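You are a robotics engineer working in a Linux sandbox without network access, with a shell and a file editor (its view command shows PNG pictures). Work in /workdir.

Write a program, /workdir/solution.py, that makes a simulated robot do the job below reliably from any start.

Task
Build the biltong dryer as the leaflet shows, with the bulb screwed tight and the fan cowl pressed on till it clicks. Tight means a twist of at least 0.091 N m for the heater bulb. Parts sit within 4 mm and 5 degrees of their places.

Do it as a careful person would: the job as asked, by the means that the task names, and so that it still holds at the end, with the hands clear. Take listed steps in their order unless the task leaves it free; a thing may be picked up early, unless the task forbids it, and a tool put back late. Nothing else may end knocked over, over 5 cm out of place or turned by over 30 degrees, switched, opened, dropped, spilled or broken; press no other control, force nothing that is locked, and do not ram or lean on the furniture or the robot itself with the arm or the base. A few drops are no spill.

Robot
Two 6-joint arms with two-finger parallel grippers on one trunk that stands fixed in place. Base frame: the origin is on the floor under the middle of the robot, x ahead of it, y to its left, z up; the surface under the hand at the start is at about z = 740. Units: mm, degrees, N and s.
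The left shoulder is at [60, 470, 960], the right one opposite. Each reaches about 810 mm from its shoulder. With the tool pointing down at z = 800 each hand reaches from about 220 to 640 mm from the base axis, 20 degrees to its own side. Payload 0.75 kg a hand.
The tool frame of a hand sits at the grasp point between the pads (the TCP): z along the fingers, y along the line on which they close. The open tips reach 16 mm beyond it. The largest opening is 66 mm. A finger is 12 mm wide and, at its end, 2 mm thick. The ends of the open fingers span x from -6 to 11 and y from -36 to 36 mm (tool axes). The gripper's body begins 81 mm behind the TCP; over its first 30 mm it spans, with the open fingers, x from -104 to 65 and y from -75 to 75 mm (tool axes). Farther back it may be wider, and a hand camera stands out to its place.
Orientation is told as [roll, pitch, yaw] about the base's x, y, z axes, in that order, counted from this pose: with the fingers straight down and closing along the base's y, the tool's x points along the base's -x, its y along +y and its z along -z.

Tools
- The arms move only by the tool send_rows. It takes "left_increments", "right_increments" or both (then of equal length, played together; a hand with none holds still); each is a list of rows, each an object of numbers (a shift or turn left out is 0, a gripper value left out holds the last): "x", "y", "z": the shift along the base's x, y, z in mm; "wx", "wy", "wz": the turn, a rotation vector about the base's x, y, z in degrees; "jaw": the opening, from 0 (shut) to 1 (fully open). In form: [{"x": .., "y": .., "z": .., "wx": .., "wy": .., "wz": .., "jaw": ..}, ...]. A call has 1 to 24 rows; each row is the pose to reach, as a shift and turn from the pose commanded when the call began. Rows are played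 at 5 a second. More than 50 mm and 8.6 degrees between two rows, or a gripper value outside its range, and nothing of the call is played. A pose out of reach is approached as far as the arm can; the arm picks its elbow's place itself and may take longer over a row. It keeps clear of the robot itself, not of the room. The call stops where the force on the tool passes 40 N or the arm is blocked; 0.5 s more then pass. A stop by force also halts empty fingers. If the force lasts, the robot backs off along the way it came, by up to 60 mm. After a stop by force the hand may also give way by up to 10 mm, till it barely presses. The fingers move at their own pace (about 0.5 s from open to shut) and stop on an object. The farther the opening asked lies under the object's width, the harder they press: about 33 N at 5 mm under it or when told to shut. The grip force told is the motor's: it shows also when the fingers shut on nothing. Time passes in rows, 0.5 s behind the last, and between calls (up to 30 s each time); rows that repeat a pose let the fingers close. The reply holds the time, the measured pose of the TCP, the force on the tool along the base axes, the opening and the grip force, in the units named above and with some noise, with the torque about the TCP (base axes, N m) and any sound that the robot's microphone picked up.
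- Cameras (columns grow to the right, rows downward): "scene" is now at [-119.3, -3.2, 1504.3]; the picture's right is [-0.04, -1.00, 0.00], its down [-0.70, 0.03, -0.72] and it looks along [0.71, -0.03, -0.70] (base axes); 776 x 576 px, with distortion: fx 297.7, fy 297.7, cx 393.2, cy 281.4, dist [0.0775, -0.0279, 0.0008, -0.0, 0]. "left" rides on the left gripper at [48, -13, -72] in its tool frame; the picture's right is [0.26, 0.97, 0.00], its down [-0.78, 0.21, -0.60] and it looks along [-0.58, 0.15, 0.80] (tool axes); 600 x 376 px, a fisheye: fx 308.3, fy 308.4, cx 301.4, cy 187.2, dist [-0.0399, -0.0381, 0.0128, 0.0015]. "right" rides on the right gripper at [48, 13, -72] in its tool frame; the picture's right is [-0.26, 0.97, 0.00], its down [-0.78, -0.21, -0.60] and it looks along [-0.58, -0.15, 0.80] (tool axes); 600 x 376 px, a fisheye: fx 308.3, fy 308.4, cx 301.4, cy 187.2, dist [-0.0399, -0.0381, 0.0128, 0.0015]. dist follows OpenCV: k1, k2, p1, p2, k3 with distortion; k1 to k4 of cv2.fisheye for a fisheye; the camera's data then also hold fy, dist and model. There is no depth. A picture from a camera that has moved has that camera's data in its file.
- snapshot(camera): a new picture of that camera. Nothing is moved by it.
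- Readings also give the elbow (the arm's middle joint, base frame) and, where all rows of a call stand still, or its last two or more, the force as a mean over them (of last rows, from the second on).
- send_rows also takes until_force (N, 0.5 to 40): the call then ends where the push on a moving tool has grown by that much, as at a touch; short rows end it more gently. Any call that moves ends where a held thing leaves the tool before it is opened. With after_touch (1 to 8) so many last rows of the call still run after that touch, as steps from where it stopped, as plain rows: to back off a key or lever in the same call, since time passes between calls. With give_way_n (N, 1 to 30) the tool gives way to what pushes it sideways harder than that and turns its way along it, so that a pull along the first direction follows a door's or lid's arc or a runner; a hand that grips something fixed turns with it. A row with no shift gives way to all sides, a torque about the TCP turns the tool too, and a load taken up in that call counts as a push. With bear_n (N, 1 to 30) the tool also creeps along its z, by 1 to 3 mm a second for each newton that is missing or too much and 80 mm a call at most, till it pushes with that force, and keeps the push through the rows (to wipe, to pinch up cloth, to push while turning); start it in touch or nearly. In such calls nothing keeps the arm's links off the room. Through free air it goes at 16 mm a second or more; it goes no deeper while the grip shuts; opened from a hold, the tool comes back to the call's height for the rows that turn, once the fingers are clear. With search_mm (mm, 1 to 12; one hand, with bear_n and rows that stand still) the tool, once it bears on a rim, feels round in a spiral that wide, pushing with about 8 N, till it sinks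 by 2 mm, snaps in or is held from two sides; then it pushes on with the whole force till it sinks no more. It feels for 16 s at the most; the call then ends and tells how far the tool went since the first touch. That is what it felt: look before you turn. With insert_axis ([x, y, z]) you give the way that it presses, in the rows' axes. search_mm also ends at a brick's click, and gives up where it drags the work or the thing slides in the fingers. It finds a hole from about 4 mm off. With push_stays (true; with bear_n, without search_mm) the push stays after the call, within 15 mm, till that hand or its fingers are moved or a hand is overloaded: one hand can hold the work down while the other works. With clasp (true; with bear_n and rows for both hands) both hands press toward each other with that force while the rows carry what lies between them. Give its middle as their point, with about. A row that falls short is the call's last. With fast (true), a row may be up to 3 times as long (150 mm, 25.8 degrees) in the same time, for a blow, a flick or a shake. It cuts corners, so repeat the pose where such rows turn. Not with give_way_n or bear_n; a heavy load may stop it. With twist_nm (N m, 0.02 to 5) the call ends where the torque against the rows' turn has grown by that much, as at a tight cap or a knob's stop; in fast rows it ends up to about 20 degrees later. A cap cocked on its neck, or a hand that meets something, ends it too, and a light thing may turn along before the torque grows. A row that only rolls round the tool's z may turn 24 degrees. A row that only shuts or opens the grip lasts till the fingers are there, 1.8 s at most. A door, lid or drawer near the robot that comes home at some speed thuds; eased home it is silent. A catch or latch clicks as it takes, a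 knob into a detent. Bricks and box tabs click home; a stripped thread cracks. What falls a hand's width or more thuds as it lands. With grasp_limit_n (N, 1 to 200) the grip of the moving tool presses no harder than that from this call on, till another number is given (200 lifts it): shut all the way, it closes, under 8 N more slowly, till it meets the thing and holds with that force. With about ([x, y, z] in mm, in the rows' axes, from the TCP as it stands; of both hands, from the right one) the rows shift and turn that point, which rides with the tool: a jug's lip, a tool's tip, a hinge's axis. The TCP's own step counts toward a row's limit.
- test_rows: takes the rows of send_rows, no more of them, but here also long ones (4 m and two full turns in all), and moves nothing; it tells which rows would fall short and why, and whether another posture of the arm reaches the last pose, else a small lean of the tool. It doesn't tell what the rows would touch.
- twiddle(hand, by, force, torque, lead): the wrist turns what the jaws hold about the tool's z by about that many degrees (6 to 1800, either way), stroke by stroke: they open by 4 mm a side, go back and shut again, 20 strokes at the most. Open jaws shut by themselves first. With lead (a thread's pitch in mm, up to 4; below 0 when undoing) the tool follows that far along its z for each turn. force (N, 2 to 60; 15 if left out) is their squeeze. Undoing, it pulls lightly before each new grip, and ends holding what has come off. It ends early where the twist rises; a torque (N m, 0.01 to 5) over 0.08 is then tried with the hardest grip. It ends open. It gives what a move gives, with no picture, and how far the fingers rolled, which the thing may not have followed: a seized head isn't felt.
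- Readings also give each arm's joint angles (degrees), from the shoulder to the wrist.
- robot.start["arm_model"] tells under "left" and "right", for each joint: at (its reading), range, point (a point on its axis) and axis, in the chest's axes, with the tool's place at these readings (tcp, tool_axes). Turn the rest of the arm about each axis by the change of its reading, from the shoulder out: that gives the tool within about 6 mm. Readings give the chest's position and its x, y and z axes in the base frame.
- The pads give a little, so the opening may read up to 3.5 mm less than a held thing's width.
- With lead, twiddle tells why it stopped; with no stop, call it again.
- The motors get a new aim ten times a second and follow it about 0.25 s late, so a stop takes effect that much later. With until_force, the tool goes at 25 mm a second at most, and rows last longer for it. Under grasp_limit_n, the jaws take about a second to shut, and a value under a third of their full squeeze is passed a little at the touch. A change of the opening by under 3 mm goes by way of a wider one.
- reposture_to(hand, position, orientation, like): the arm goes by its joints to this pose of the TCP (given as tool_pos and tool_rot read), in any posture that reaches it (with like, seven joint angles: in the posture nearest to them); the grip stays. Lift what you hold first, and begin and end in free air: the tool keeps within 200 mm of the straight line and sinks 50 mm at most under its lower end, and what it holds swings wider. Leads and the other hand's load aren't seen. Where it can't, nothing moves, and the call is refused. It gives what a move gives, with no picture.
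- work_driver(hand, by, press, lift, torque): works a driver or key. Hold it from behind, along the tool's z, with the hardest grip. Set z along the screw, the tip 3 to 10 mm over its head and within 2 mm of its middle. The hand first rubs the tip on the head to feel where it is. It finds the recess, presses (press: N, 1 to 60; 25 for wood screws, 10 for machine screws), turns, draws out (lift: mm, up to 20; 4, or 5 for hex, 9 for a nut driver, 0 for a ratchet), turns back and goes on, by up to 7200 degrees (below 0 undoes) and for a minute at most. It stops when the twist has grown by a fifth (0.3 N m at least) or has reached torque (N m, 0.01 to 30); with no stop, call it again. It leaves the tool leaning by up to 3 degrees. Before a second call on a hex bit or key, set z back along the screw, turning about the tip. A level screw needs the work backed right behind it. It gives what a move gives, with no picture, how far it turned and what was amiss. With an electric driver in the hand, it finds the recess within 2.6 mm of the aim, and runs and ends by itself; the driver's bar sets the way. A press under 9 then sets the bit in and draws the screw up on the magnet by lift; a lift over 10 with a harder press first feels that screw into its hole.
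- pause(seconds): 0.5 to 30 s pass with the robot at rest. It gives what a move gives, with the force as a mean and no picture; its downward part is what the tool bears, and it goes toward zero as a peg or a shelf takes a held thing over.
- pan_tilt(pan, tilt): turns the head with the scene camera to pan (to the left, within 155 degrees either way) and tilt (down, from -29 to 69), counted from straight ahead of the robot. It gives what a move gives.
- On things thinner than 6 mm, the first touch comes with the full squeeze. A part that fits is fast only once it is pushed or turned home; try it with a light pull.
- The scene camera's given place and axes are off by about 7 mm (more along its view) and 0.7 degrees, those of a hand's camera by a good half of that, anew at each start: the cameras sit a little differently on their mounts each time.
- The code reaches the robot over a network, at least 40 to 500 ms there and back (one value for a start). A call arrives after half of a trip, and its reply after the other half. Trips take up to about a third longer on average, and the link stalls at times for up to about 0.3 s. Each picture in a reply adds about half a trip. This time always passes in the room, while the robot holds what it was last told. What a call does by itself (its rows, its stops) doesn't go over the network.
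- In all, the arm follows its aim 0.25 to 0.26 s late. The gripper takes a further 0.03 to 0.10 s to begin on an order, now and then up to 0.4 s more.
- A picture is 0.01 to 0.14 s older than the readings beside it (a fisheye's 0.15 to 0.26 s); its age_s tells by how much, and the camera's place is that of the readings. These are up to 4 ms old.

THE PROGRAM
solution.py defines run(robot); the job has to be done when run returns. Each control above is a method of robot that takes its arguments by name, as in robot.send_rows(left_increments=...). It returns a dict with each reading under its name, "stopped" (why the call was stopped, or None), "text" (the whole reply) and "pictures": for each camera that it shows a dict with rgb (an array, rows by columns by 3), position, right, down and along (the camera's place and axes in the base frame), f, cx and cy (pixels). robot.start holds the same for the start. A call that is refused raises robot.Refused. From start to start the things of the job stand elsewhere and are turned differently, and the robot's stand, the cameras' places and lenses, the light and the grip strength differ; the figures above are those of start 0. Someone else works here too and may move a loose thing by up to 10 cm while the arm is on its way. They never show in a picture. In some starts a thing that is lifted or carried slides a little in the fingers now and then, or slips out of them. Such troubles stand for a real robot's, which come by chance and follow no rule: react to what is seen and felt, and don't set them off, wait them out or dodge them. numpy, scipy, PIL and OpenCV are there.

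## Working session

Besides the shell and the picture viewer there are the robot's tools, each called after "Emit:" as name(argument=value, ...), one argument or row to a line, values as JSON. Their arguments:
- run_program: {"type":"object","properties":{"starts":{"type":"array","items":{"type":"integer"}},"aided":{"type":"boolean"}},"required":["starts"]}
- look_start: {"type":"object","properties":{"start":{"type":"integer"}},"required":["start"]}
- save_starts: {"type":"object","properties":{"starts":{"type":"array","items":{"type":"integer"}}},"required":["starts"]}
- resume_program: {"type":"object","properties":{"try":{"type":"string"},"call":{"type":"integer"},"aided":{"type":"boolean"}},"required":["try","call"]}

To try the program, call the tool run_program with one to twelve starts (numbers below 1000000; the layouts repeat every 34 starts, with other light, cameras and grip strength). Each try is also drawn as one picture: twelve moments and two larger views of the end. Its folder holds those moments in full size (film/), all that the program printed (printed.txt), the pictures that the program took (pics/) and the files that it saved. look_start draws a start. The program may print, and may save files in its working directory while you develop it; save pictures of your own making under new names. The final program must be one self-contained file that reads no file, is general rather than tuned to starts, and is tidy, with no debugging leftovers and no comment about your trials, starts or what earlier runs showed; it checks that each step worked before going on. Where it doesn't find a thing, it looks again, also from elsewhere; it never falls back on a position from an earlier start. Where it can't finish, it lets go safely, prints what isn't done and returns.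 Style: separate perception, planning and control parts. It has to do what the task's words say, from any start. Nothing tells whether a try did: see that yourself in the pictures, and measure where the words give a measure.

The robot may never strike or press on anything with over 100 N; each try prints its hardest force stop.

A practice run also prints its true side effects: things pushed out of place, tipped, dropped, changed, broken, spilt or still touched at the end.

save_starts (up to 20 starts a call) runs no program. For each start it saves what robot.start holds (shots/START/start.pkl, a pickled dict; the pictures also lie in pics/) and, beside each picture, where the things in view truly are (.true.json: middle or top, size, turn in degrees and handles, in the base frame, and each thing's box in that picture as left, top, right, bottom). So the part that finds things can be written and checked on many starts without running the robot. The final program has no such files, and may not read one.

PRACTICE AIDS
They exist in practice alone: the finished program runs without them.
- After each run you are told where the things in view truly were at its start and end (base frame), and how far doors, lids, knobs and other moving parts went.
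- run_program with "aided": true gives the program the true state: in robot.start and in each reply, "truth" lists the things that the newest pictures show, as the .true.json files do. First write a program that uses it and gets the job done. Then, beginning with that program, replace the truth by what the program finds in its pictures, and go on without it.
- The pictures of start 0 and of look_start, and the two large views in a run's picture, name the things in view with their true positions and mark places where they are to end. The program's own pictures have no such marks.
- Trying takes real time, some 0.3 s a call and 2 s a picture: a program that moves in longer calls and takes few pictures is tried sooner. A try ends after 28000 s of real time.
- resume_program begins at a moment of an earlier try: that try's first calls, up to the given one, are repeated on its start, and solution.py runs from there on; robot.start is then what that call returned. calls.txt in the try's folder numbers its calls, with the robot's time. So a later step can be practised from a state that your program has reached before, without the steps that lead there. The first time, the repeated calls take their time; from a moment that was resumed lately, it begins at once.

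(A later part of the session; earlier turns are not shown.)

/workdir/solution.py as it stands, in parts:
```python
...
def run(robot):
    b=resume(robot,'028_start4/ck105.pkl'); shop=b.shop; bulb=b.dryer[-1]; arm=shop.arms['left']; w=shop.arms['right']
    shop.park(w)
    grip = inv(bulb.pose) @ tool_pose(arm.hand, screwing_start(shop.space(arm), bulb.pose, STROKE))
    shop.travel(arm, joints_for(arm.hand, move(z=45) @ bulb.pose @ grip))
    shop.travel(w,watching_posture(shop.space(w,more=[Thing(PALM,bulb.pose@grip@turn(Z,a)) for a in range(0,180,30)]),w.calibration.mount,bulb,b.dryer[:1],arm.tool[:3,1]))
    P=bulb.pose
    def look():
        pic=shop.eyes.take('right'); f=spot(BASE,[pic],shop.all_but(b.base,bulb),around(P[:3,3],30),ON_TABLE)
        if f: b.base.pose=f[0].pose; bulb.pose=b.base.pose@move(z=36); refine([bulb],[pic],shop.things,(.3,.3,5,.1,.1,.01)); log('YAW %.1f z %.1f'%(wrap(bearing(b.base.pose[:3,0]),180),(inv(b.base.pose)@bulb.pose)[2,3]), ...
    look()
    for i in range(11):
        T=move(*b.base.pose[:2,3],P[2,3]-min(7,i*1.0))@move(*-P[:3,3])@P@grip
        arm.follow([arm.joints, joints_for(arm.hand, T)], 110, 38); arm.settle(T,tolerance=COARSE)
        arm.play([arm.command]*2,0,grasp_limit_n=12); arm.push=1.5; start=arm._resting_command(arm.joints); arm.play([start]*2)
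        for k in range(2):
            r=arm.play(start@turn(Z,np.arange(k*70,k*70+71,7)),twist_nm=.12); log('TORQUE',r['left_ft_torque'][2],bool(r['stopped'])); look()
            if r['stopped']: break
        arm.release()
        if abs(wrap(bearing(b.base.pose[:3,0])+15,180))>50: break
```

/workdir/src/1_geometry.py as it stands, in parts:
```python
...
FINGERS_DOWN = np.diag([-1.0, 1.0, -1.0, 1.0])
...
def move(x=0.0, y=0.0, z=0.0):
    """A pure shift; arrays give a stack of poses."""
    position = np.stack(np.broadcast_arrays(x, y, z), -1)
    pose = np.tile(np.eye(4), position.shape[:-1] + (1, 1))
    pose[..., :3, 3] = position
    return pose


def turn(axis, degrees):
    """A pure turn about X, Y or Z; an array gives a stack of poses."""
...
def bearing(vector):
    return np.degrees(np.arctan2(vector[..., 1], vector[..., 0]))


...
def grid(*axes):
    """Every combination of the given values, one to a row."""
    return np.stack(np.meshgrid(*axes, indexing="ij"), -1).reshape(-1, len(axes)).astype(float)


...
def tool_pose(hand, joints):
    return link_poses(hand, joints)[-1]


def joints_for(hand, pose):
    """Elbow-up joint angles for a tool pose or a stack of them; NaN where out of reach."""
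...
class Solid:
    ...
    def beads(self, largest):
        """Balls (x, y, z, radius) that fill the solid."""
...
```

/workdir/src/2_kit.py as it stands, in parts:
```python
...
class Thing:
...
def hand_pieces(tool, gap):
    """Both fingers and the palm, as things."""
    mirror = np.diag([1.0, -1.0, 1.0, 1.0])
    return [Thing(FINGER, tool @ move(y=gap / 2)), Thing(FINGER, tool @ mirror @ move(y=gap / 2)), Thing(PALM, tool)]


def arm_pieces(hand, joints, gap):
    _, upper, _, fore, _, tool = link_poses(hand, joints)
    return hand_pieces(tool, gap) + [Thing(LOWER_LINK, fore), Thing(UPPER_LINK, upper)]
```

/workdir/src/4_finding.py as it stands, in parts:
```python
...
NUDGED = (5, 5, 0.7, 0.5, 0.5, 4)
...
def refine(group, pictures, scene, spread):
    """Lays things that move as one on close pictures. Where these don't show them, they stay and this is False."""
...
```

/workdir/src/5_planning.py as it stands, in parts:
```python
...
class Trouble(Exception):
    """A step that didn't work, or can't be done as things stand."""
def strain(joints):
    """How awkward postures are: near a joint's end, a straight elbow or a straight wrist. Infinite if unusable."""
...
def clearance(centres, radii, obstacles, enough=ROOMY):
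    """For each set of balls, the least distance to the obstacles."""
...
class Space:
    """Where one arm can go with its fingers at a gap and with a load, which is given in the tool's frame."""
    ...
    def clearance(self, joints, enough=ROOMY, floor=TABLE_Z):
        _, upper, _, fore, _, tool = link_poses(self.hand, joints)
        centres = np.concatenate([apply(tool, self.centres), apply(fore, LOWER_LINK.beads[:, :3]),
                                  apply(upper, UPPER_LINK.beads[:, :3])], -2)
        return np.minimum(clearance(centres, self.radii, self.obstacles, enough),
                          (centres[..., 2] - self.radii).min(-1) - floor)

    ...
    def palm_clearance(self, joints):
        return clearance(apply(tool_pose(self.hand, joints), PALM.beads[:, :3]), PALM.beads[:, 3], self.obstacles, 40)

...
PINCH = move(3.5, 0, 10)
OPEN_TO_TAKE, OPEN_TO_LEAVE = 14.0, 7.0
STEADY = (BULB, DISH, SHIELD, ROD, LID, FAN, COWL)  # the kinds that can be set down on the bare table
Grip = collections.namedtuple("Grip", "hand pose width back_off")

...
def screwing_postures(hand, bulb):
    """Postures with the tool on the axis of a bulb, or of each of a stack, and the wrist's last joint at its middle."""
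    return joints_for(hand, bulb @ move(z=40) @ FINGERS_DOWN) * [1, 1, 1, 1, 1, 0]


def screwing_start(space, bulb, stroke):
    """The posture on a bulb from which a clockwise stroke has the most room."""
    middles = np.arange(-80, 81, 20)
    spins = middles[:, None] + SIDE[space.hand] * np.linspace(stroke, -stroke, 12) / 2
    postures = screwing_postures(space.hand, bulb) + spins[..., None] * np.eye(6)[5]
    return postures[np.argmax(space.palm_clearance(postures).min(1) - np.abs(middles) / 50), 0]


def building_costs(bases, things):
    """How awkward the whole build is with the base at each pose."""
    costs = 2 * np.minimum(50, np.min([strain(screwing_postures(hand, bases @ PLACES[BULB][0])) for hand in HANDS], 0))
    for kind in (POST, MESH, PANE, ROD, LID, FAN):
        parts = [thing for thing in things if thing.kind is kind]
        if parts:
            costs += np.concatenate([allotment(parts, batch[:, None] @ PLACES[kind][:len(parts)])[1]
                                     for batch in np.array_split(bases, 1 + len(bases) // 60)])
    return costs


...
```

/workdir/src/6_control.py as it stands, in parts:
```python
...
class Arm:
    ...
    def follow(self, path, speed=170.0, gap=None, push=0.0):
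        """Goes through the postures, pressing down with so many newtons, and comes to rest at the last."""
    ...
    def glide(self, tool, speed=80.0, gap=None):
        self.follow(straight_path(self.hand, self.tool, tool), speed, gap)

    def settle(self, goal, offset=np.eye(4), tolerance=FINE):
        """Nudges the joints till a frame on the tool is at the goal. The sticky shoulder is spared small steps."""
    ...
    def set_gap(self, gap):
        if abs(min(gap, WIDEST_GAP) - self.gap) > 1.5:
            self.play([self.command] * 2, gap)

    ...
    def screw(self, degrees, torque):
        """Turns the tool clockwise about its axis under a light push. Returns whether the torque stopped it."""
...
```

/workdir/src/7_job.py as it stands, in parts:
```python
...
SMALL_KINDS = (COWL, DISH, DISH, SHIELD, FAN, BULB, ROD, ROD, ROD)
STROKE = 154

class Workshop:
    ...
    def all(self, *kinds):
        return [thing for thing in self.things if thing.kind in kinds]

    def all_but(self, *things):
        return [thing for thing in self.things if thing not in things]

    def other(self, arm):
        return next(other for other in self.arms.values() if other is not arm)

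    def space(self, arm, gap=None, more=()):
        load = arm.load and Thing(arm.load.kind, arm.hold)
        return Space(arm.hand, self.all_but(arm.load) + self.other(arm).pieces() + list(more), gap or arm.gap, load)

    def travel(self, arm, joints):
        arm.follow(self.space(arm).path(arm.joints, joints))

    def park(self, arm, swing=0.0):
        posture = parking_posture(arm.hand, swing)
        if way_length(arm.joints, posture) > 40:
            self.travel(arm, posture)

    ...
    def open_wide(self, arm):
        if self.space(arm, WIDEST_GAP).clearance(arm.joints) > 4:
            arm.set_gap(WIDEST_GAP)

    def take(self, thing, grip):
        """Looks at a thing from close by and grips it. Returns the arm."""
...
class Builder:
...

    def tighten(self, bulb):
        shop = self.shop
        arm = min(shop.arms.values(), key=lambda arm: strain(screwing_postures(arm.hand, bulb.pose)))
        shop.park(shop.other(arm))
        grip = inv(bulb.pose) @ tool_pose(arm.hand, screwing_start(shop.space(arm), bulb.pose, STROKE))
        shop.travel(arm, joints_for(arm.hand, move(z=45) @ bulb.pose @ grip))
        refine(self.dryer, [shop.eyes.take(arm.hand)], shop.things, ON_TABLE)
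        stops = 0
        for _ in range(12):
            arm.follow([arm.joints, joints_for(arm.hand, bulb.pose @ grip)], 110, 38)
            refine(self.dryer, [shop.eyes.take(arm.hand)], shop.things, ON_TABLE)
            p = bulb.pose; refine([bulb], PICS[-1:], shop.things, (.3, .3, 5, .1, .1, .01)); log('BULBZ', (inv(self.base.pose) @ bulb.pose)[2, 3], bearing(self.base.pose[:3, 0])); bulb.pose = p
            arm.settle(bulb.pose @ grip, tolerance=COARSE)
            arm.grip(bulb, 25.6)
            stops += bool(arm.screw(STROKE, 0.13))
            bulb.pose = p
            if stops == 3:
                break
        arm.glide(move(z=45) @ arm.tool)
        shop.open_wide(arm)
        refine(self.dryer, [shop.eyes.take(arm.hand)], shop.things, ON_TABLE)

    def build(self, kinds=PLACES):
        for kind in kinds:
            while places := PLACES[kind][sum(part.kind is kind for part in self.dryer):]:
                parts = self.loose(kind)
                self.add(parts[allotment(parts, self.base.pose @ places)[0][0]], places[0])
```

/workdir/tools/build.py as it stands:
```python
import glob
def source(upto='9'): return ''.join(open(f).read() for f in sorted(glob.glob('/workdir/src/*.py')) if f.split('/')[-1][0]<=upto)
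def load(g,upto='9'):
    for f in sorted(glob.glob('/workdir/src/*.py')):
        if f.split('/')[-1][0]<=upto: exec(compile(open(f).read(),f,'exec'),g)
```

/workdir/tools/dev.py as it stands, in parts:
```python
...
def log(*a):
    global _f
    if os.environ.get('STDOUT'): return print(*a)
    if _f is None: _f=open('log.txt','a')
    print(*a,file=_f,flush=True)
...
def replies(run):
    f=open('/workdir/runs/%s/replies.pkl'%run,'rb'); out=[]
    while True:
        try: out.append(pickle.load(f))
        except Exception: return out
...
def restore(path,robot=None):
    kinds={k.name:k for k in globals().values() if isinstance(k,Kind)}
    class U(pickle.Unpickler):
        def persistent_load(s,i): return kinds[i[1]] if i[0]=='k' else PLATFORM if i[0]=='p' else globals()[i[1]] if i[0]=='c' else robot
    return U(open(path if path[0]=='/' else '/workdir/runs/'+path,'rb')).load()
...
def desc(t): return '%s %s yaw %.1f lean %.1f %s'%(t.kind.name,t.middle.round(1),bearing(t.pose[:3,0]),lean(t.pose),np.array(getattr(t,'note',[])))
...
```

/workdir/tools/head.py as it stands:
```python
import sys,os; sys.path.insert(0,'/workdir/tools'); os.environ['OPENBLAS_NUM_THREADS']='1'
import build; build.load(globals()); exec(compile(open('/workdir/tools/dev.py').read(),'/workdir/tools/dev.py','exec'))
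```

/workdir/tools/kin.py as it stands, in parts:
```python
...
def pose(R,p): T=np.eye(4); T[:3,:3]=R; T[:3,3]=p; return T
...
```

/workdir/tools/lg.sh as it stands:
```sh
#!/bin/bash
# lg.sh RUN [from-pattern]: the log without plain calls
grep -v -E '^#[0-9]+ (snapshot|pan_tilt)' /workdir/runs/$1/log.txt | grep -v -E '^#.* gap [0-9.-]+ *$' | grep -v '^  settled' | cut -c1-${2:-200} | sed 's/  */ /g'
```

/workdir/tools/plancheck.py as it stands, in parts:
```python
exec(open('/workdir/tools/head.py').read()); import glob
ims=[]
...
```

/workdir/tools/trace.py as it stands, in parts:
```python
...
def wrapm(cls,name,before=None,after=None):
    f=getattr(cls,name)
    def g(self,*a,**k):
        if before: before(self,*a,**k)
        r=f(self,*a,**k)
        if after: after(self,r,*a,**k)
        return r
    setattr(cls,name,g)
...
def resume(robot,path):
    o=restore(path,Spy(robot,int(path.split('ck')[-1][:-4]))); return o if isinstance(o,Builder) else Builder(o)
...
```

```bash
cd /workdir; cat src/4_finding.py; tools/lg.sh 030_start4 | tail -50; ls runs/030_start4 | head -30
```

```text
# ======================================================================================
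# Perception: finding things
# ======================================================================================

WORK_AREA = np.array([[150.0, -720.0], [860.0, 720.0]])
ON_TABLE = (15, 15, 0.1, 0.05, 0.05, 6)
ON_ANYTHING = (15, 15, 6, 6, 6, 8)
ROUGHLY = (15, 15, 12, 2, 1, 6)
NUDGED = (5, 5, 0.7, 0.5, 0.5, 4)
IN_HAND = (3, 0.4, 3, 0.4, 3, 0.4)
UNSTEADY = (0.4, 0.4, 0.4, 0.07, 0.07, 0.07)


def around(point, span):
    return np.array([point[:2] - span, point[:2] + span])


def accounted_for(picture, scene, colour, height):
    """A mask of the pixels where known things may show this colour, or may hide what is at this height."""
    mask = np.zeros(picture.rgb.shape[:2], np.uint8)
    share = np.linspace(0, 1, 5)[:, None, None]
    for thing in scene + picture.screens:
        eye = apply(inv(thing.pose), picture.eye)[0]
        for solid in thing.kind.bulk:
            if solid.colour in (colour, BLUE, UNSEEN) or apply(thing.pose, solid.corners)[:, 2].max() > height - 2:
                edges = solid.outline(eye)
                points = apply(thing.pose, (edges[:, 0] * share + edges[:, 1] * (1 - share)).reshape(-1, 3))
                if np.any(unit(points - picture.eye) @ picture.pose[:3, 2] > 0.4):
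                    pixels = picture.project(points)
                    polygon = pixels[np.argsort(bearing(pixels - pixels.mean(0)))]
                    cv2.fillPoly(mask, [np.clip(polygon, -1e4, 1e4).round().astype(np.int32)], 1)
    return cv2.dilate(mask, np.ones((3, 3), np.uint8))


def plan_view(pictures, scene, colour, xs, ys, height):
    """How much the pictures show of a colour at each point of a level grid."""
    points = grid(xs, ys, [height])
    total, weights = 0.25 * 0.05, 0.05
    for picture in pictures:
        pixels = np.float32(picture.project(points)).reshape(len(xs), len(ys), 2)
        hidden = cv2.remap(accounted_for(picture, scene, colour, height), pixels, None, cv2.INTER_NEAREST)
        detail = picture.focal[0] * (picture.eye[2] - height) / np.sum((points - picture.eye) ** 2, 1)
        weight = np.clip(detail, 0, 1).reshape(hidden.shape) * (hidden == 0) * picture.contains(pixels)
        shown = cv2.remap(likeness(colour, picture.rgb * picture.gain), pixels, None, cv2.INTER_LINEAR)
        total, weights = total + weight * shown, weights + weight
    return np.float32(total / weights)


def likely_poses(kind, pictures, scene, area, floor, count):
    """The poses within an area at which the kind's probes score best, each with its score."""
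    cell = 3.0 if kind.radius < 70 else 5.0
    pad = int(max(norm(points[:, :2], axis=1).max() for _, _, points in kind.probes) / cell) + 2
    xs, ys = (np.arange(low - pad * cell, high + pad * cell, cell) for low, high in area.T)
    shape = (len(xs) - 2 * pad, len(ys) - 2 * pad)
    layers = {(colour, z): plan_view(pictures, scene, colour, xs, ys, floor + z)
              for colour, z in {(colour, z) for colour, _, points in kind.probes for z in points[:, 2]}}
    best, best_yaw = np.full(shape, -1, np.float32), np.zeros(shape, np.float32)
    for yaw in np.arange(0, kind.period or 1, 5 if kind.radius > 55 else 15):
        score = np.zeros(shape, np.float32)
        for colour, weight, points in kind.probes:
            cells = np.round(apply(turn(Z, yaw), points)[:, :2] / cell).astype(int) + pad
            score += np.float32(weight / len(points)) * sum(
                layers[colour, z][i:i + shape[0], j:j + shape[1]] for (i, j), z in zip(cells, points[:, 2]))
        best_yaw[score > best] = yaw
        best = np.maximum(best, score)
    for _ in range(count):
        i, j = np.unravel_index(best.argmax(), shape)
        if best[i, j] > 0.25:
            yield best[i, j], move(xs[i + pad], ys[j + pad], floor) @ turn(Z, float(best_yaw[i, j]))
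        cv2.circle(best, (int(j), int(i)), 8, -1, cv2.FILLED)


def agreement(outlines):
    """The share of the outlines' points that lie on edges in the pictures."""
    return sum(outline.agreeing().sum() for outline in outlines) / (sum(len(o.points) for o in outlines) + 4)


def spot(kind, pictures, scene, area, spread, floors=(TABLE_Z,)):
    """Looks for one more thing of a kind. Returns it with the parts that it holds, or an empty list."""
    best, found = 0.0, []
    guesses = [guess for floor in floors for guess in likely_poses(kind, pictures, scene, area, floor, 4)]
    for score, pose in sorted(guesses, key=lambda guess: -guess[0]):
        if score < best:
            break
        group = [Thing(kind, pose)] + [Thing(held, pose @ place) for held, place in kind.holds]
        blur = 8 * max(picture.focal[0] / norm(pose[:3, 3] - picture.eye) for picture in pictures)
        outlines = fit(pictures, group, [Freedom(group, pose, spread)], scene + group, (2 + blur, 2 + blur / 2, 2))
        quality = agreement(outlines)
        if quality > 0.45 and score * quality > max(best, 0.22):
            best, found = score * quality, group
            group[0].note = (score, quality)
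    return found


def find_table(picture):
    """The table top as a solid: the hull of the large green areas."""
    xs, ys = np.arange(100.0, 1100, 8), np.arange(-1000.0, 1000, 8)
    green = np.uint8(plan_view([picture], [], GREEN, xs, ys, TABLE_Z) > 0.6)
    _, labels = cv2.connectedComponents(cv2.dilate(cv2.erode(green, np.ones((4, 4))), np.ones((14, 14))))
    areas = np.bincount(labels.ravel(), labels.ravel() > 0)
    i, j = np.nonzero((areas[labels] > areas.max() / 10) & cv2.erode(green, np.ones((3, 3))))
    corners = cv2.approxPolyDP(cv2.convexHull(np.float32(np.c_[xs[i], ys[j]])), 6, True)[:, 0]
    return Solid(GREEN, [(x, y, z) for x, y in corners for z in (0, 2 * TABLE_Z)])


def find_mount(calibration, picture, gap):
    """Finds where a hand's camera sits, from how it shows the open fingers."""
    fingers = hand_pieces(np.eye(4), gap)[:2]
    picture.pose, picture.arms, picture.finger_places = calibration.given_mount, [], []
    freedom = Freedom([picture], picture.pose, (4, 4, 4, 0.35, 0.35, 0.35))
    quality = agreement(fit([picture], fingers, [freedom], fingers, (40, 25, 12, 8, 5, 3, 2, 2)))
    calibration.mount = picture.pose
    return quality


def coarse_turn(picture, scene):
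    """The turn of a camera that best lays the colours of known things on those in its picture."""
    pixels = grid(np.arange(4, picture.size[0], 9), np.arange(4, picture.size[1], 9))
    rays = picture.rays(pixels)
    _, colours, _ = first_hits(scene, picture.eye, rays)
    landing = picture.eye[:2] + rays[:, :2] * (TABLE_Z - picture.eye[2]) / np.minimum(rays[:, 2:], -1e-3)
    known = np.where(colours == GREEN, np.all((landing > WORK_AREA[0]) & (landing < WORK_AREA[1]), 1), colours <= WHITE)
    rays, colours = rays[known], colours[known]
    shown = np.stack([cv2.blur(likeness(colour, picture.rgb * picture.gain), (7, 7)) for colour in range(WHITE + 1)])
    shown[:, accounted_for(picture, [], BLACK, 0) > 0] = 0.5

    def score(vector):
        seen_at = picture.project(picture.eye + rays @ from_twist(np.r_[0, 0, 0, vector])[:3, :3])
        column, row = np.clip(seen_at, 0, picture.size - 1).astype(int).T
        return np.where(picture.contains(seen_at), shown[colours, row, column], 0.5) @ np.where(colours == GREEN, 0.4, 1)

    best = np.zeros(3)
    for step, count in ((3.0, 5), (1.0, 2)):
        best = max(best + step * grid(*[np.arange(-count, count + 1)] * 3), key=score)
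    return best


def register(picture, calibration, landmarks):
    """Adds a picture to an arm's calibration, which may still be far off."""
    if len(calibration.members) < 3:
        picture.pose = displaced(picture.pose, np.r_[0, 0, 0, coarse_turn(picture, landmarks + [PLATFORM])])
    fit([picture], landmarks, [Freedom([picture], picture.pose, (15, 15, 15, 3, 3, 3))], landmarks, (24, 16, 10, 6))
    calibration.learn(picture)


def adjust(pictures, calibrations, groups, slack, reaches):
    """Fits the arms' calibrations, the pictures and the groups of things to one another."""
    things = [thing for group in groups for thing in group.members]
    return fit(pictures, things, list(calibrations) + groups + slack, things + [PLATFORM], reaches)


def refine(group, pictures, scene, spread):
    """Lays things that move as one on close pictures. Where these don't show them, they stay and this is False."""
    poses = [thing.pose for thing in group]
    freedom = Freedom(group, group[0].pose @ move(*group[0].kind.bounds.middle), spread)
    if agreement(fit(pictures, group[:1], [freedom], scene, (14, 8, 5, 3, 2))) > 0.35:
        return True
    for thing, pose in zip(group, poses):
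        thing.pose = pose
    return False


def relate(part, frame, spread, hosts, pictures, scene):
    """Measures a part against the things that it goes onto, in its own hand's picture and in further ones.

    Returns how the hand's pose has to be corrected, and how well the part and its hosts were seen.
    """
    hand = Freedom([pictures[0], part], frame, (1.5, 1.5, 1.5, 0.2, 0.2, 0.2))
    freedoms = [hand, Freedom([part], frame, spread), Freedom(hosts, hosts[0].pose, (2, 2, 0.02, 0.01, 0.01, 1))]
    freedoms += [Freedom([picture], picture.pose, (1.5, 1.5, 1.5, 0.25, 0.25, 0.25)) for picture in pictures[1:]]
    landmarks = [host for host in hosts if host.kind in (BASE, LID)]
    outlines = fit(pictures, [part] + landmarks, freedoms, scene, (14, 8, 5, 3, 2, 2))
    return (hand.frame @ inv(frame), agreement([outline for outline in outlines if outline.thing is part]),
            agreement([outline for outline in outlines if outline.thing is not part]))


class Eyes:
    """Takes pictures and gives each the pose that its camera truly had."""

    def __init__(self, robot, arms):
        self.robot, self.arms = robot, arms
        self.head_error = np.eye(4)
        self.gains = {}
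        self.biases = {hand: [] for hand in HANDS}

    def take(self, camera):
        return self.develop(camera, self.robot.snapshot(camera=camera)["pictures"][camera])

    def develop(self, camera, data):
        screens = [piece for hand, arm in self.arms.items() if hand != camera for piece in arm.pieces()]
        if camera == "scene":
            picture = Picture(data, camera_pose(data) @ self.head_error, screens)
        else:
            arm = self.arms[camera]
            tool = camera_pose(data) @ inv(arm.calibration.given_mount)
            self.biases[camera].append(tool_pose(camera, arm.reading)[:3, 3] - tool[:3, 3])
            arm.reading = joints_for(camera, move(*np.median(self.biases[camera], 0)) @ tool)
            picture = Picture(data, arm.calibration.camera(arm.reading), screens, arm.pieces()[:2], arm.reading)
        picture.balance(self.gains.get(camera))
        self.gains.setdefault(camera, picture.gain)
        return picture
YAW -28.9 z 37.5 [375.27 54.23]
#131 send l 11 cpu0.1 t325.4 [372.1, 55.3, 820.2] F [8.7, -11.2, 1.2] gap 24.4 {'twist_nm': 0.12} 
TORQUE 0.05 False
 refine bulb:0.59(54) (0.2 0.1 1.4 0 0 0)
YAW -31.1 z 37.4 [376.84 55.35]
#138 send l 2 cpu0.0 t341.6 [373.5, 57.8, 818.7] F [-1.0, 2.5, 0.1] gap 24.2 {'grasp_limit_n': 12} 
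#140 send l 11 cpu0.0 t346.4 [372.8, 57.1, 818.4] F [5.6, -7.4, -0.5] gap 24.2 {'twist_nm': 0.12} 
TORQUE -0.01 False
 refine bulb:0.68(36) (0.2 0.1 0.8 0 0 0)
YAW -31.3 z 36.8 [376.4 56.16]
#142 send l 11 cpu0.1 t350.6 [372.9, 57.6, 818.0] F [-10.5, 13.9, 0.1] gap 24.2 {'twist_nm': 0.12} 
TORQUE 0.05 False
 refine bulb:0.48(50) (0 0 0.4 0 0 0)
YAW -32.2 z 36.4 [377.62 57.04]
#148 send l 2 cpu0.0 t365.6 [375.1, 58.5, 819.3] F [-4.7, 7.8, 0.6] gap 24.4 {'grasp_limit_n': 12} 
#150 send l 11 cpu0.0 t370.0 [374.7, 58.1, 818.8] F [-6.2, 9.2, -0.3] gap 24.4 {'twist_nm': 0.12} 
TORQUE 0.08 False
 refine bulb:0.65(36) (0.3 0.1 -0.5 0 0 0)
YAW -33.3 z 35.5 [378.35 57.13]
#152 send l 11 cpu0.1 t373.3 [374.1, 57.9, 818.3] F [-7.8, 9.3, -1.1] gap 24.4 {'twist_nm': 0.12} 
TORQUE 0.04 False
 refine bulb:0.50(50) (0.1 0 -0.5 0 0 0)
YAW -33.4 z 35.5 [378.52 57.23]
#158 send l 2 cpu0.0 t388.0 [374.5, 58.9, 818.0] F [-5.2, 5.1, 0.3] gap 24.9 {'grasp_limit_n': 12} 
#160 send l 11 cpu0.0 t392.1 [374.8, 59.4, 817.6] F [-1.4, 0.6, -0.4] gap 24.9 {'twist_nm': 0.12} 
TORQUE 0.03 False
 refine bulb:0.49(37) (0.2 0.1 -1.8 0 0 0)
YAW -33.9 z 34.2 [379.53 56.91]
#162 send l 11 cpu0.1 t396.2 [375.2, 59.0, 817.2] F [-5.6, 8.0, 0.7] gap 24.9 {'twist_nm': 0.12} 
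TORQUE 0.03 False
 refine bulb:0.54(66) (0.1 0.1 -1.8 0 0 0)
YAW -41.8 z 34.2 [378.5 56.77]
#168 send l 2 cpu0.0 t411.1 [374.6, 58.5, 817.2] F [0.2, -0.6, 0.5] gap 24.8 {'grasp_limit_n': 12} 
#170 send l 11 cpu0.0 t415.6 [374.5, 58.8, 816.8] F [-5.5, 6.5, 0.9] gap 24.8 {'twist_nm': 0.12} 
TORQUE 0.04 False
 refine bulb:0.62(33) (0 0 -2.5 0 0 0)
YAW -44.0 z 33.5 [378.94 57.03]
#172 send l 11 cpu0.1 t419.6 [374.8, 58.7, 816.4] F [-0.6, 0.7, -0.2] gap 24.8 {'twist_nm': 0.12} 
TORQUE 0.02 False
 refine bulb:0.45(63) (0.1 0.1 -2.9 0 0 0)
YAW -51.7 z 33.1 [378.52 56.71]
#179 send l 2 cpu0.0 t436.0 [375.1, 58.5, 816.9] F [0.1, 0.2, 0.1] gap 24.3 {'grasp_limit_n': 12} 
#181 send l 11 cpu0.0 t440.1 [374.8, 58.3, 816.6] F [-5.1, 6.8, 0.4] gap 24.3 {'twist_nm': 0.12} 
TORQUE -0.02 False
 refine bulb:0.49(31) (0 0 -3.3 0 0 0)
YAW -62.9 z 32.7 [378.33 57.09]
#183 send l 11 cpu0.1 t444.2 [374.8, 58.7, 815.9] F [-6.2, 7.0, -0.1] gap 24.3 {'twist_nm': 0.12} 
TORQUE 0.04 False
 refine bulb:0.47(43) (-0.1 -0.2 -3.6 0 0 0)
YAW -69.9 z 32.4 [378.8 57.56]
calls.txt
film
film.png
log.txt
o_0111_refine.jpg
o_0118_refine.jpg
o_0120_refine.jpg
o_0130_refine.jpg
o_0132_refine.jpg
o_0141_refine.jpg
o_0143_refine.jpg
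o_0151_refine.jpg
o_0153_refine.jpg
o_0161_refine.jpg
o_0163_refine.jpg
o_0171_refine.jpg
o_0173_refine.jpg
o_0182_refine.jpg
o_0184_refine.jpg
pics
printed.txt
replies.pkl
solution.py
```

```bash
cd /workdir; cat > /tmp/a.py <<'E'
exec(open('/workdir/tools/head.py').read())
for i,(n,kw,r) in enumerate(replies('029_start4')):
    if 'twist_nm' in kw: print(i,r['right_tool_pos'],r['left_joint angles'][-1],r['left_ft_torque'][2],(r['stopped'] or '')[:30])
print(r['right_tool_pos'])
print([r['text'] for n,kw,r in replies('029_start4') if r.get('stopped')][-1])
print(r.get('truth') and [t for t in r['truth'] if 'bulb' in str(t)])
E
STDOUT=1 python /tmp/a.py; cat runs/029_start4/printed.txt; tools/lg.sh 029_start4 | grep BULBZ
```

```text
14 [293.6, -439.9, 1075.7] -78.2 0.04 
22 [293.4, -439.9, 1075.5] -78.0 0.02 
30 [293.4, -439.9, 1075.6] -78.1 0.03 
39 [293.4, -440.0, 1075.7] -78.0 0.04 
50 [293.3, -440.0, 1075.7] -77.8 0.12 
58 [293.3, -440.0, 1075.7] -78.0 0.03 
67 [293.3, -440.0, 1075.7] 12.6 -0.15 stopped in row 11 (left hand):
[293.3, -440.0, 1075.7]
clock: 429.8
left_tool_pos: [369.8, 54.4, 821.2]
left_tool_rot: [-0.2, 0.8, -40.3]
left_ft_force: [-4.4, 6.0, -1.5]
left_ft_torque: [-0.44, 0.06, -0.15]
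left_finger_gap: 23.5
left_grasp_force: 32.9
left_joint angles: [53.2, 42.4, 0.0, 71.2, 0.4, 67.2, 12.6]
left_elbow: [211.7, 275.8, 1138.4]
right_tool_pos: [293.3, -440.0, 1075.7]
right_tool_rot: [0.3, 1.0, 10.9]
right_ft_force: [0.3, 1.0, -0.2]
right_ft_torque: [0.04, -0.01, 0.02]
right_finger_gap: 65.8
right_grasp_force: 0.1
right_joint angles: [7.1, -22.7, 0.0, 109.7, 0.3, 94.0, -3.8]
right_elbow: [2.0, -477.9, 1260.3]
left joints allow a turn about the tool's z of: [180.0, -160.0]
chest position: [0.1, 0.0, 960.0]
chest axes: [[1.0, 0.0, -0.0001], [0.0, 1.0, 0.0], [0.0001, 0.0, 1.0]]
head pan, tilt: [0.0, 50.0]
stopped in row 11 (left hand): the torque grew by the amount asked; the commanded pose is now the measured one
[{'name': 'bulb shield', 'centre': [289.0, -510.0, 773.0], 'size': [54.0, 54.0, 66.0], 'yaw': 177.0, 'tilt': 0, 'foot_top_z': [740.0, 806.0]}]
EXC Trouble('the fingers missed the bulb')
BULBZ 39.75895028960986 -15.212301686205125
BULBZ 38.85919941982149 -15.212301686205125
BULBZ 36.98375201323336 -15.212301686205125
BULBZ 36.64433119686578 -15.212301686205125
BULBZ 35.50888500719384 -15.212301686205125
BULBZ 33.62535901281149 -15.212301686205125
BULBZ 32.3772867052312 -15.212301686205125
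BULBZ 31.86054260950732 -15.212301686205125
```

```bash
cd /workdir; python - <<'E'
import re
p='src/5_planning.py'; s=open(p).read()
s=s.replace('''def building_costs(''','''def steadying_posture(space, base):
    """A posture in which shut fingertips bear on the base far from its middle, with the hand leaning outward."""
    spots = np.vstack([grid([-102, 102], [-25, 25]), grid([-60, 60], [-66, 66])])
    index, swing, tilt, roll = grid(range(len(spots)), [-40, 0, 40], [30, 42, 54], np.arange(0, 360, 45)).T
    x, y = spots[index.astype(int)].T
    tools = (base @ move(x, y, DECK + 3) @ turn(Z, bearing(np.c_[x, y]) + swing) @ turn(Y, tilt) @ turn(Z, roll)
             @ FINGERS_DOWN @ move(-4, 0, -17))
    joints = joints_for(space.hand, np.stack([tools, move(z=40) @ tools]))
    usable = np.isfinite(strain(joints)).all(0) & (np.ptp(joints, axis=0).max(1) < 40)
    room = space.clearance(joints[:, usable], 30).min(0)
    costs = strain(joints[:, usable]).max(0) + tilt[usable] / 20 - room / 4
    if not np.any(room > 3):
        raise Trouble(f"the {space.hand} hand can't hold the base down")
    return joints[0, usable][np.argmin(np.where(room > 3, costs, np.inf))]


def building_costs(''')
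open(p,'w').write(s)
p='src/7_job.py'; s=open(p).read()
a=s.index('    def tighten('); b=s.index('    def build(')
s=s[:a]+'''    def hold_down(self, arm, keep_out):
        shop = self.shop
        posture = steadying_posture(Space(arm.hand, shop.all_but(self.base) + keep_out, 0), self.base.pose)
        arm.set_gap(2)
        shop.travel(arm, joints_for(arm.hand, move(z=40) @ tool_pose(arm.hand, posture)))
        arm.glide(tool_pose(arm.hand, posture), 50)
        arm.follow([arm.joints, posture], push=10)

    def bulb_height(self, arm, bulb):
        picture = self.shop.eyes.take(arm.hand)
        if not (refine(self.dryer, [picture], self.shop.things, NUDGED)
                and refine([bulb], [picture], self.shop.things, ALONG_AXIS)):
            raise Trouble("the bulb isn't in its holder")
        return bulb.pose[2, 3] - self.base.pose[2, 3]

    def tighten(self, bulb):
        """Screws the bulb down stroke by stroke, while the other hand keeps the base from turning along."""
        shop = self.shop
        arm = min(shop.arms.values(), key=lambda arm: strain(screwing_postures(arm.hand, bulb.pose)))
        holder = shop.other(arm)
        shop.park(holder)
        upright = screwing_postures(arm.hand, bulb.pose)
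        shop.travel(arm, screwing_postures(arm.hand, move(z=45) @ bulb.pose))
        self.hold_down(holder, [piece for spin in range(0, 360, 30)
                                for piece in arm_pieces(arm.hand, upright + [0, 0, 0, 0, 0, spin], 40)])
        grip = inv(bulb.pose) @ tool_pose(arm.hand, screwing_start(shop.space(arm), bulb.pose, STROKE))
        stops, height = 0, self.bulb_height(arm, bulb)
        for _ in range(16):
            start = self.base.pose @ PLACES[BULB][0] @ turn(Z, bearing((inv(self.base.pose) @ bulb.pose)[:3, 0])) @ grip
            arm.follow([arm.joints, joints_for(arm.hand, start)], 110, 40)
            arm.settle(start, tolerance=COARSE)
            arm.grip(Thing(BULB, bulb.pose), 25.6)
            stops = stops + 1 if arm.screw(STROKE, TIGHT) else 0
            arm.set_gap(40)
            height = self.bulb_height(arm, bulb)
            if stops >= 2 and height < BULB_HOME + 2.5:
                break
        for hand in (arm, holder):
            hand.glide(move(z=45) @ hand.tool)
            shop.open_wide(hand)

'''+s[b:]
s=s.replace("STROKE = 154","STROKE, TIGHT, BULB_HOME = 154, 0.14, 32.0")
open(p,'w').write(s)
p='src/4_finding.py'; s=open(p).read()
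s=s.replace("UNSTEADY =","ALONG_AXIS = (0.05, 0.05, 5, 0.01, 0.01, 0.01)\nUNSTEADY =")
open(p,'w').write(s)
E
cat >> tools/trace.py <<'E'
wrapm(Builder,'bulb_height',None,lambda s,r,*a:log('BULBZ %.1f'%r,desc(s.base)))
E
cat > solution.py <<'E'
exec(open('/workdir/tools/head.py').read()); exec(open('/workdir/tools/trace.py').read())
@guarded
def run(robot):
    b=resume(robot,'028_start4/ck105.pkl'); b.tighten(b.dryer[-1]); b.build([DISH,SHIELD,POST])
E
```

```text
(no output)
```

Emit:
resume_program(
  try="028_start4",
  call=105,
  aided=true,
)

```text
start 4: the program ran to its end; ended at 276 s after 3 calls; force stops 0; side effects: none; picture: runs/031_start4/film.png
truly, at the start (base frame, mm): dryer base middle [541.0, 18.0, 765.0], turned 4.0 degrees; corner post middle [569.0, -189.0, 845.0], turned -99.0 degrees; corner post middle [559.0, -249.0, 845.0], turned -99.0 degrees; corner post middle [550.0, -308.0, 845.0], turned -99.0 degrees; corner post middle [540.0, -367.0, 845.0], turned -99.0 degrees; notched pane middle [535.0, 323.0, 837.0], turned -96.0 degrees; mesh panel middle [456.0, 332.0, 837.0], turned -96.0 degrees; notched pane middle [575.0, 319.0, 837.0], turned -96.0 degrees; mesh panel middle [495.0, 327.0, 837.0], turned -96.0 degrees; hanging rod middle [328.0, -230.0, 745.0], turned -75.0 degrees; hanging rod middle [641.0, -200.0, 745.0], turned 94.0 degrees; hanging rod middle [324.0, -373.0, 763.0], turned 92.0 degrees; bulb shield middle [289.0, -510.0, 773.0], turned 177.0 degrees; drip dish middle [320.0, 88.0, 749.0], turned -66.0 degrees; drip dish middle [302.0, -349.0, 749.0], turned -3.0 degrees; dryer lid middle [330.0, 311.0, 754.0], turned -91.0 degrees
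truly, at the end (base frame, mm): dryer base middle [369.0, 51.0, 765.0], turned -15.0 degrees; corner post middle [569.0, -189.0, 845.0], turned -99.0 degrees; corner post middle [559.0, -249.0, 845.0], turned -99.0 degrees; corner post middle [550.0, -308.0, 845.0], turned -99.0 degrees; corner post middle [540.0, -367.0, 845.0], turned -99.0 degrees; notched pane middle [535.0, 323.0, 837.0], turned -96.0 degrees; mesh panel middle [456.0, 332.0, 837.0], turned -96.0 degrees; notched pane middle [575.0, 319.0, 837.0], turned -96.0 degrees; mesh panel middle [495.0, 327.0, 837.0], turned -96.0 degrees; hanging rod middle [328.0, -230.0, 745.0], turned -75.0 degrees; hanging rod middle [641.0, -200.0, 745.0], turned 94.0 degrees; hanging rod middle [324.0, -373.0, 763.0], turned 92.0 degrees; bulb shield middle [289.0, -510.0, 773.0], turned 177.0 degrees; drip dish middle [509.0, 538.0, 749.0], turned 90.0 degrees; drip dish middle [302.0, -349.0, 749.0], turned -3.0 degrees; dryer lid middle [330.0, 311.0, 754.0], turned -91.0 degrees
EXC Trouble("the right hand can't hold the base down")
```

```bash
cd /workdir; tools/lg.sh 031_start4 150 | grep -v -E '^ (refine|relate)'
```

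```text
TROUBLE the right hand can't hold the base down
Traceback (most recent call last):
 File "<string>", line 39, in run
 File "solution.py", line 4, in run
 b=resume(robot,'028_start4/ck105.pkl'); b.tighten(b.dryer[-1]); b.build([DISH,SHIELD,POST])
 ~~~~~~~~~^^^^^^^^^^^^^
 File "<string>", line 16, in g
 File "/workdir/src/7_job.py", line 290, in tighten
 self.hold_down(holder, [piece for spin in range(0, 360, 30)
 ~~~~~~~~~~~~~~^^^^^^^^^^^^^^^^^^^^^^^^^^^^^^^^^^^^^^^^^^^^^
 File "/workdir/src/7_job.py", line 269, in hold_down
 posture = steadying_posture(Space(arm.hand, shop.all_but(self.base) + keep_out, 0), self.base.pose)
 File "/workdir/src/5_planning.py", line 382, in steadying_posture
 raise Trouble(f"the {space.hand} hand can't hold the base down")
<run_path>.Trouble: the right hand can't hold the base down
```

```bash
cd /workdir; cat > /tmp/a.py <<'E'
exec(open('/workdir/tools/head.py').read())
b=restore('028_start4/ck105.pkl'); shop=b.shop; bulb=b.dryer[-1]; base=b.base.pose
upright=screwing_postures('left',bulb.pose)
keep=[piece for spin in range(0, 360, 30) for piece in arm_pieces('left', upright + [0, 0, 0, 0, 0, spin], 40)]
spots = np.vstack([grid([-102, 102], [-25, 25]), grid([-60, 60], [-66, 66])])
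index, swing, tilt, roll = grid(range(len(spots)), [-40, 0, 40], [30, 42, 54], np.arange(0, 360, 45)).T
x, y = spots[index.astype(int)].T
tools = (base @ move(x, y, DECK + 3) @ turn(Z, bearing(np.c_[x, y]) + swing) @ turn(Y, tilt) @ turn(Z, roll) @ FINGERS_DOWN @ move(-4, 0, -17))
J=joints_for('right',tools); st=strain(J); u=np.isfinite(st); print(u.sum())
r1=Space('right',keep,0).clearance(J[u],30); r2=Space('right',shop.all_but(b.base),0).clearance(J[u],30)
A=np.c_[x[u],y[u],swing[u],tilt[u],roll[u],st[u],r1,r2]
print(A[np.argsort(-np.minimum(r1,r2))[:14]].round())
print(PALM.beads.round())
E
STDOUT=1 python /tmp/a.py; grep -n "def beads" -A12 src/1_geometry.py
```

```text
186
[[ 60. -66.   0.  42.   0.   0.  16.  17.]
 [ 60. -66. -40.  42.   0.   1.  10.  13.]
 [ 60. -66.   0.  54. 270.   0.  10.  13.]
 [ 60. -66.   0.  54.  90.   0.   9.  13.]
 [ 60. -66. -40.  54. 315.   1.  12.   9.]
 [ 60. -66. -40.  54.  90.   1.   9.  11.]
 [ 60. -66. -40.  54. 270.   1.   9.  10.]
 [102. -25. -40.  42.  45.   1.   8.  18.]
 [-60. -66.  40.  54.  90.   1.   9.   8.]
 [ 60. -66. -40.  54. 135.   1.   7.  21.]
 [ 60. -66.   0.  54. 225.   0.   7.  20.]
 [-60. -66.  40.  54. 225.   1.   7.   6.]
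 [ 60. -66.   0.  54. 135.   0.   4.  22.]
 [-60. -66.  40.  54.  45.   1.  12.   4.]]
[[ -25.  -63.  -90.   18.]
 [ -25.  -49.  -90.   18.]
 [ -25.  -35.  -90.   18.]
 [ -25.  -21.  -90.   18.]
 [ -25.   -7.  -90.   18.]
 [ -25.    7.  -90.   18.]
 [ -25.   21.  -90.   18.]
 [ -25.   35.  -90.   18.]
 [ -25.   49.  -90.   18.]
 [ -25.   63.  -90.   18.]
 [ -12.  -63.  -90.   18.]
 [ -12.  -49.  -90.   18.]
 [ -12.  -35.  -90.   18.]
 [ -12.  -21.  -90.   18.]
 [ -12.   -7.  -90.   18.]
 [ -12.    7.  -90.   18.]
 [ -12.   21.  -90.   18.]
 [ -12.   35.  -90.   18.]
 [ -12.   49.  -90.   18.]
 [ -12.   63.  -90.   18.]
 [   0.  -63.  -90.   18.]
 [   0.  -49.  -90.   18.]
 [   0.  -35.  -90.   18.]
 [   0.  -21.  -90.   18.]
 [   0.   -7.  -90.   18.]
 [   0.    7.  -90.   18.]
 [   0.   21.  -90.   18.]
 [   0.   35.  -90.   18.]
 [   0.   49.  -90.   18.]
 [   0.   63.  -90.   18.]
 [  12.  -63.  -90.   18.]
 [  12.  -49.  -90.   18.]
 [  12.  -35.  -90.   18.]
 [  12.  -21.  -90.   18.]
 [  12.   -7.  -90.   18.]
 [  12.    7.  -90.   18.]
 [  12.   21.  -90.   18.]
 [  12.   35.  -90.   18.]
 [  12.   49.  -90.   18.]
 [  12.   63.  -90.   18.]
 [  25.  -63.  -90.   18.]
 [  25.  -49.  -90.   18.]
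 [  25.  -35.  -90.   18.]
 [  25.  -21.  -90.   18.]
 [  25.   -7.  -90.   18.]
 [  25.    7.  -90.   18.]
 [  25.   21.  -90.   18.]
 [  25.   35.  -90.   18.]
 [  25.   49.  -90.   18.]
 [  25.   63.  -90.   18.]
 [  47.  -12.  -84.   19.]
 [  47.    0.  -84.   19.]
 [  47.   12.  -84.   19.]
 [  49.  -12.  -84.   19.]
 [  49.    0.  -84.   19.]
 [  49.   12.  -84.   19.]
 [-108.  -10. -116.   26.]
 [-108.   10. -116.   26.]
 [ -93.  -10. -116.   26.]
 [ -93.   10. -116.   26.]
 [ -77.  -10. -116.   26.]
 [ -77.   10. -116.   26.]
 [ -62.  -10. -116.   26.]
 [ -62.   10. -116.   26.]
 [   0.    0. -200.   42.]
 [   0.    0. -170.   42.]
 [   0.    0. -140.   42.]]
191:    def beads(self, largest):
192-        """Balls (x, y, z, radius) that fill the solid."""
193-        radius = min(self.half.min(), largest)
194-        spacing = max(radius, 14.0)
195-        points = grid(*[np.linspace(radius - half, half - radius, 1 + int(np.ceil(2 * (half - radius) / spacing - 0.1)))
196-                        for half in self.half])
197-        if self.rounding:
198-            points[:, :2] = unit(points[:, :2]) * np.abs(points[:, :2]).max(1, keepdims=True)
199-        return np.c_[points + self.middle, np.full(len(points), radius)]
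200-
201-
202-def box(colour, length, width, bottom, top, x=0.0, y=0.0):
203-    return Solid(colour, grid([x - length / 2, x + length / 2], [y - width / 2, y + width / 2], [bottom, top]))
```

```bash
cd /workdir; python - <<'E'
p='src/5_planning.py'; s=open(p).read()
a=s.index('def screwing_start('); b=s.index('def building_costs(')
s=s[:a]+'''def steadying_postures(hand, base):
    """Postures in which shut fingertips bear on the base far from its middle, with the hand leaning outward."""
    spots = np.vstack([grid([-102, 102], [-28, 28]), grid([-62, 62], [-67, 67])])
    index, swing, tilt, roll = grid(range(len(spots)), [-40, 0, 40], [30, 42, 54], np.arange(0, 360, 45)).T
    x, y = spots[index.astype(int)].T
    tools = (base @ move(x, y, DECK + 3) @ turn(Z, bearing(np.c_[x, y]) + swing) @ turn(Y, tilt) @ turn(Z, roll)
             @ FINGERS_DOWN @ move(-4, 0, -17))
    joints = joints_for(hand, np.stack([tools, move(z=25) @ tools]))
    return joints[0, np.isfinite(strain(joints)).all(0) & (np.ptp(joints, axis=0).max(1) < 40)]


def screwing_plan(base, obstacles):
    """The hand that screws the bulb in, the posture in which its strokes begin, and that of the other hand."""
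    choices = []
    for hand, other in itertools.permutations(HANDS):
        upright, holds = screwing_postures(hand, base @ PLACES[BULB][0]), steadying_postures(other, base)
        if not np.isfinite(strain(upright)) or not len(holds):
            continue
        hold_rooms = Space(other, obstacles + arm_pieces(hand, upright, 40)[3:], 0).clearance(holds, 30)
        for middle in range(-80, 81, 40):
            stroke = upright + (middle + SIDE[hand] * np.linspace(STROKE, -STROKE, 7)[:, None] / 2) * np.eye(6)[5]
            swept = [piece for tool in tool_pose(hand, stroke) for piece in hand_pieces(tool, 40)]
            rooms = np.minimum(hold_rooms, Space(other, swept, 0).clearance(holds, 30))
            rooms = np.minimum(rooms, Space(hand, obstacles, 40).palm_clearance(stroke).min())
            costs = np.where(rooms > 3, strain(upright) + strain(holds) + abs(middle) / 100 - rooms / 4, np.inf)
            choices.append((costs.min(), hand, stroke[0], holds[costs.argmin()]))
    cost, *plan = min(choices, key=lambda choice: choice[0], default=[np.inf])
    if not np.isfinite(cost):
        raise Trouble("there is no room to hold the base and turn the bulb")
    return plan


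'''+s[b:]
s=s.replace("OPEN_TO_TAKE, OPEN_TO_LEAVE = 14.0, 7.0\n","OPEN_TO_TAKE, OPEN_TO_LEAVE = 14.0, 7.0\nSTROKE = 154  # degrees that the wrist turns the bulb at one go\n")
open(p,'w').write(s)
p='src/7_job.py'; s=open(p).read()
a=s.index('    def hold_down('); b=s.index('    def build(')
s=s[:a]+'''    def bulb_height(self, arm, bulb):
        picture = self.shop.eyes.take(arm.hand)
        if not (refine(self.dryer, [picture], self.shop.things, NUDGED)
                and refine([bulb], [picture], self.shop.things, ALONG_AXIS)):
            raise Trouble("the bulb isn't in its holder")
        return bulb.pose[2, 3] - self.base.pose[2, 3]

    def tighten(self, bulb):
        """Screws the bulb down stroke by stroke, while the other hand keeps the base from turning along."""
        shop, base = self.shop, self.base
        hand, start, hold = screwing_plan(base.pose, shop.all_but(base))
        arm = shop.arms[hand]
        holder, grip = shop.other(arm), inv(base.pose) @ tool_pose(hand, start)
        shop.park(holder)
        shop.travel(arm, joints_for(hand, move(z=45) @ base.pose @ grip))
        holder.set_gap(2)
        shop.travel(holder, joints_for(holder.hand, move(z=25) @ tool_pose(holder.hand, hold)))
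        holder.follow([holder.joints, hold], 60)
        holder.follow([holder.joints, hold], push=10)
        self.bulb_height(arm, bulb)
        stops = 0
        for _ in range(16):
            arm.follow([arm.joints, joints_for(hand, base.pose @ grip)], 110, 40)
            arm.settle(base.pose @ grip, tolerance=COARSE)
            arm.grip(Thing(BULB, bulb.pose), 25.6)
            stops = stops + 1 if arm.screw(STROKE, TIGHT) else 0
            arm.set_gap(40)
            if self.bulb_height(arm, bulb) < BULB_HOME + 2.5 and stops >= 2:
                break
        for hand, rise in ((arm, 45), (holder, 25)):
            hand.glide(move(z=rise) @ hand.tool)
            shop.open_wide(hand)

'''+s[b:]
s=s.replace("STROKE, TIGHT, BULB_HOME = 154, 0.14, 32.0","TIGHT, BULB_HOME = 0.14, 32.0")
open(p,'w').write(s)
E
```

```text
(no output)
```

Emit:
resume_program(
  try="028_start4",
  call=105,
  aided=true,
)

```text
start 4: the program ran to its end; ended at 454 s after 79 calls; force stops 0; side effects: none; picture: runs/032_start4/film.png
truly, at the start (base frame, mm): dryer base middle [541.0, 18.0, 765.0], turned 4.0 degrees; corner post middle [569.0, -189.0, 845.0], turned -99.0 degrees; corner post middle [559.0, -249.0, 845.0], turned -99.0 degrees; corner post middle [550.0, -308.0, 845.0], turned -99.0 degrees; corner post middle [540.0, -367.0, 845.0], turned -99.0 degrees; notched pane middle [535.0, 323.0, 837.0], turned -96.0 degrees; mesh panel middle [456.0, 332.0, 837.0], turned -96.0 degrees; notched pane middle [575.0, 319.0, 837.0], turned -96.0 degrees; mesh panel middle [495.0, 327.0, 837.0], turned -96.0 degrees; hanging rod middle [328.0, -230.0, 745.0], turned -75.0 degrees; hanging rod middle [641.0, -200.0, 745.0], turned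 94.0 degrees; hanging rod middle [324.0, -373.0, 763.0], turned 92.0 degrees; bulb shield middle [289.0, -510.0, 773.0], turned 177.0 degrees; drip dish middle [320.0, 88.0, 749.0], turned -66.0 degrees; drip dish middle [302.0, -349.0, 749.0], turned -3.0 degrees; dryer lid middle [330.0, 311.0, 754.0], turned -91.0 degrees
truly, at the end (base frame, mm): dryer base middle [370.0, 54.0, 765.0], turned -16.0 degrees; corner post middle [569.0, -189.0, 845.0], turned -99.0 degrees; corner post middle [559.0, -249.0, 845.0], turned -99.0 degrees; corner post middle [550.0, -308.0, 845.0], turned -99.0 degrees; corner post middle [540.0, -367.0, 845.0], turned -99.0 degrees; notched pane middle [535.0, 323.0, 837.0], turned -96.0 degrees; mesh panel middle [456.0, 332.0, 837.0], turned -96.0 degrees; notched pane middle [575.0, 319.0, 837.0], turned -96.0 degrees; mesh panel middle [495.0, 327.0, 837.0], turned -96.0 degrees; hanging rod middle [328.0, -230.0, 745.0], turned -75.0 degrees; hanging rod middle [641.0, -200.0, 745.0], turned 94.0 degrees; hanging rod middle [324.0, -373.0, 763.0], turned 92.0 degrees; bulb shield middle [289.0, -510.0, 773.0], turned 177.0 degrees; drip dish middle [302.0, -349.0, 749.0], turned -3.0 degrees; dryer lid middle [330.0, 311.0, 754.0], turned -91.0 degrees; dryer fan middle [377.0, -430.0, 752.0], turned -155.0 degrees
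EXC Trouble('the fingers missed the bulb')
```

```bash
cd /workdir; tools/lg.sh 032_start4 150 | grep -v -E '^ (refine|relate)'
```

```text
BULBZ 38.9 base [373.7 52. 765.5] yaw -15.0 lean 0.2 [0.73 0.93]
#119 send l 23 cpu0.0 t304.3 [370.7, 54.1, 821.0] F [-11.7, 15.5, -1.0] gap 24.1 {'twist_nm': 0.14} 
BULBZ 37.6 base [375.4 53.2 765.4] yaw -15.5 lean 0.1 [0.73 0.93]
#130 send l 23 cpu0.0 t330.5 [370.7, 54.9, 821.6] F [2.1, -2.6, 0.2] gap 24.0 {'twist_nm': 0.14} 
BULBZ 36.5 base [375.7 53.6 765. ] yaw -15.5 lean 0.1 [0.73 0.93]
#140 send l 23 cpu0.0 t355.2 [370.8, 54.7, 822.2] F [-1.9, 0.4, 0.6] gap 23.9 {'twist_nm': 0.14} 
BULBZ 35.1 base [375.6 53.9 765.2] yaw -15.7 lean 0.2 [0.73 0.93]
#149 send l 23 cpu0.0 t379.5 [371.0, 56.0, 820.8] F [3.2, -4.9, 0.1] gap 23.7 {'twist_nm': 0.14} 
BULBZ 34.1 base [375.3 54.2 765.2] yaw -15.7 lean 0.1 [0.73 0.93]
#158 send l 23 cpu0.0 t404.1 [370.6, 55.7, 820.3] F [7.6, -11.4, 0.3] gap 24.1 {'twist_nm': 0.14} 
BULBZ 32.6 base [375.8 54.4 765. ] yaw -15.7 lean 0.1 [0.73 0.93]
#168 send l 23 cpu0.0 t427.2 [370.7, 55.9, 821.7] F [-4.9, 6.3, -1.5] gap 23.4 {'twist_nm': 0.14} stopped in row 23 (left hand): the torque grew by th
BULBZ 31.1 base [375.9 54.9 765.3] yaw -15.4 lean 0.1 [0.73 0.93]
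TROUBLE the fingers missed the bulb
Traceback (most recent call last):
 File "<string>", line 39, in run
 File "solution.py", line 4, in run
 b=resume(robot,'028_start4/ck105.pkl'); b.tighten(b.dryer[-1]); b.build([DISH,SHIELD,POST])
 ~~~~~~~~~^^^^^^^^^^^^^
 File "<string>", line 16, in g
 File "/workdir/src/7_job.py", line 291, in tighten
 arm.grip(Thing(BULB, bulb.pose), 25.6)
 ~~~~~~~~^^^^^^^^^^^^^^^^^^^^^^^^^^^^^^
 File "/workdir/src/6_control.py", line 137, in grip
 raise Trouble(f"the fingers missed the {thing.kind.name}")
<run_path>.Trouble: the fingers missed the bulb
```

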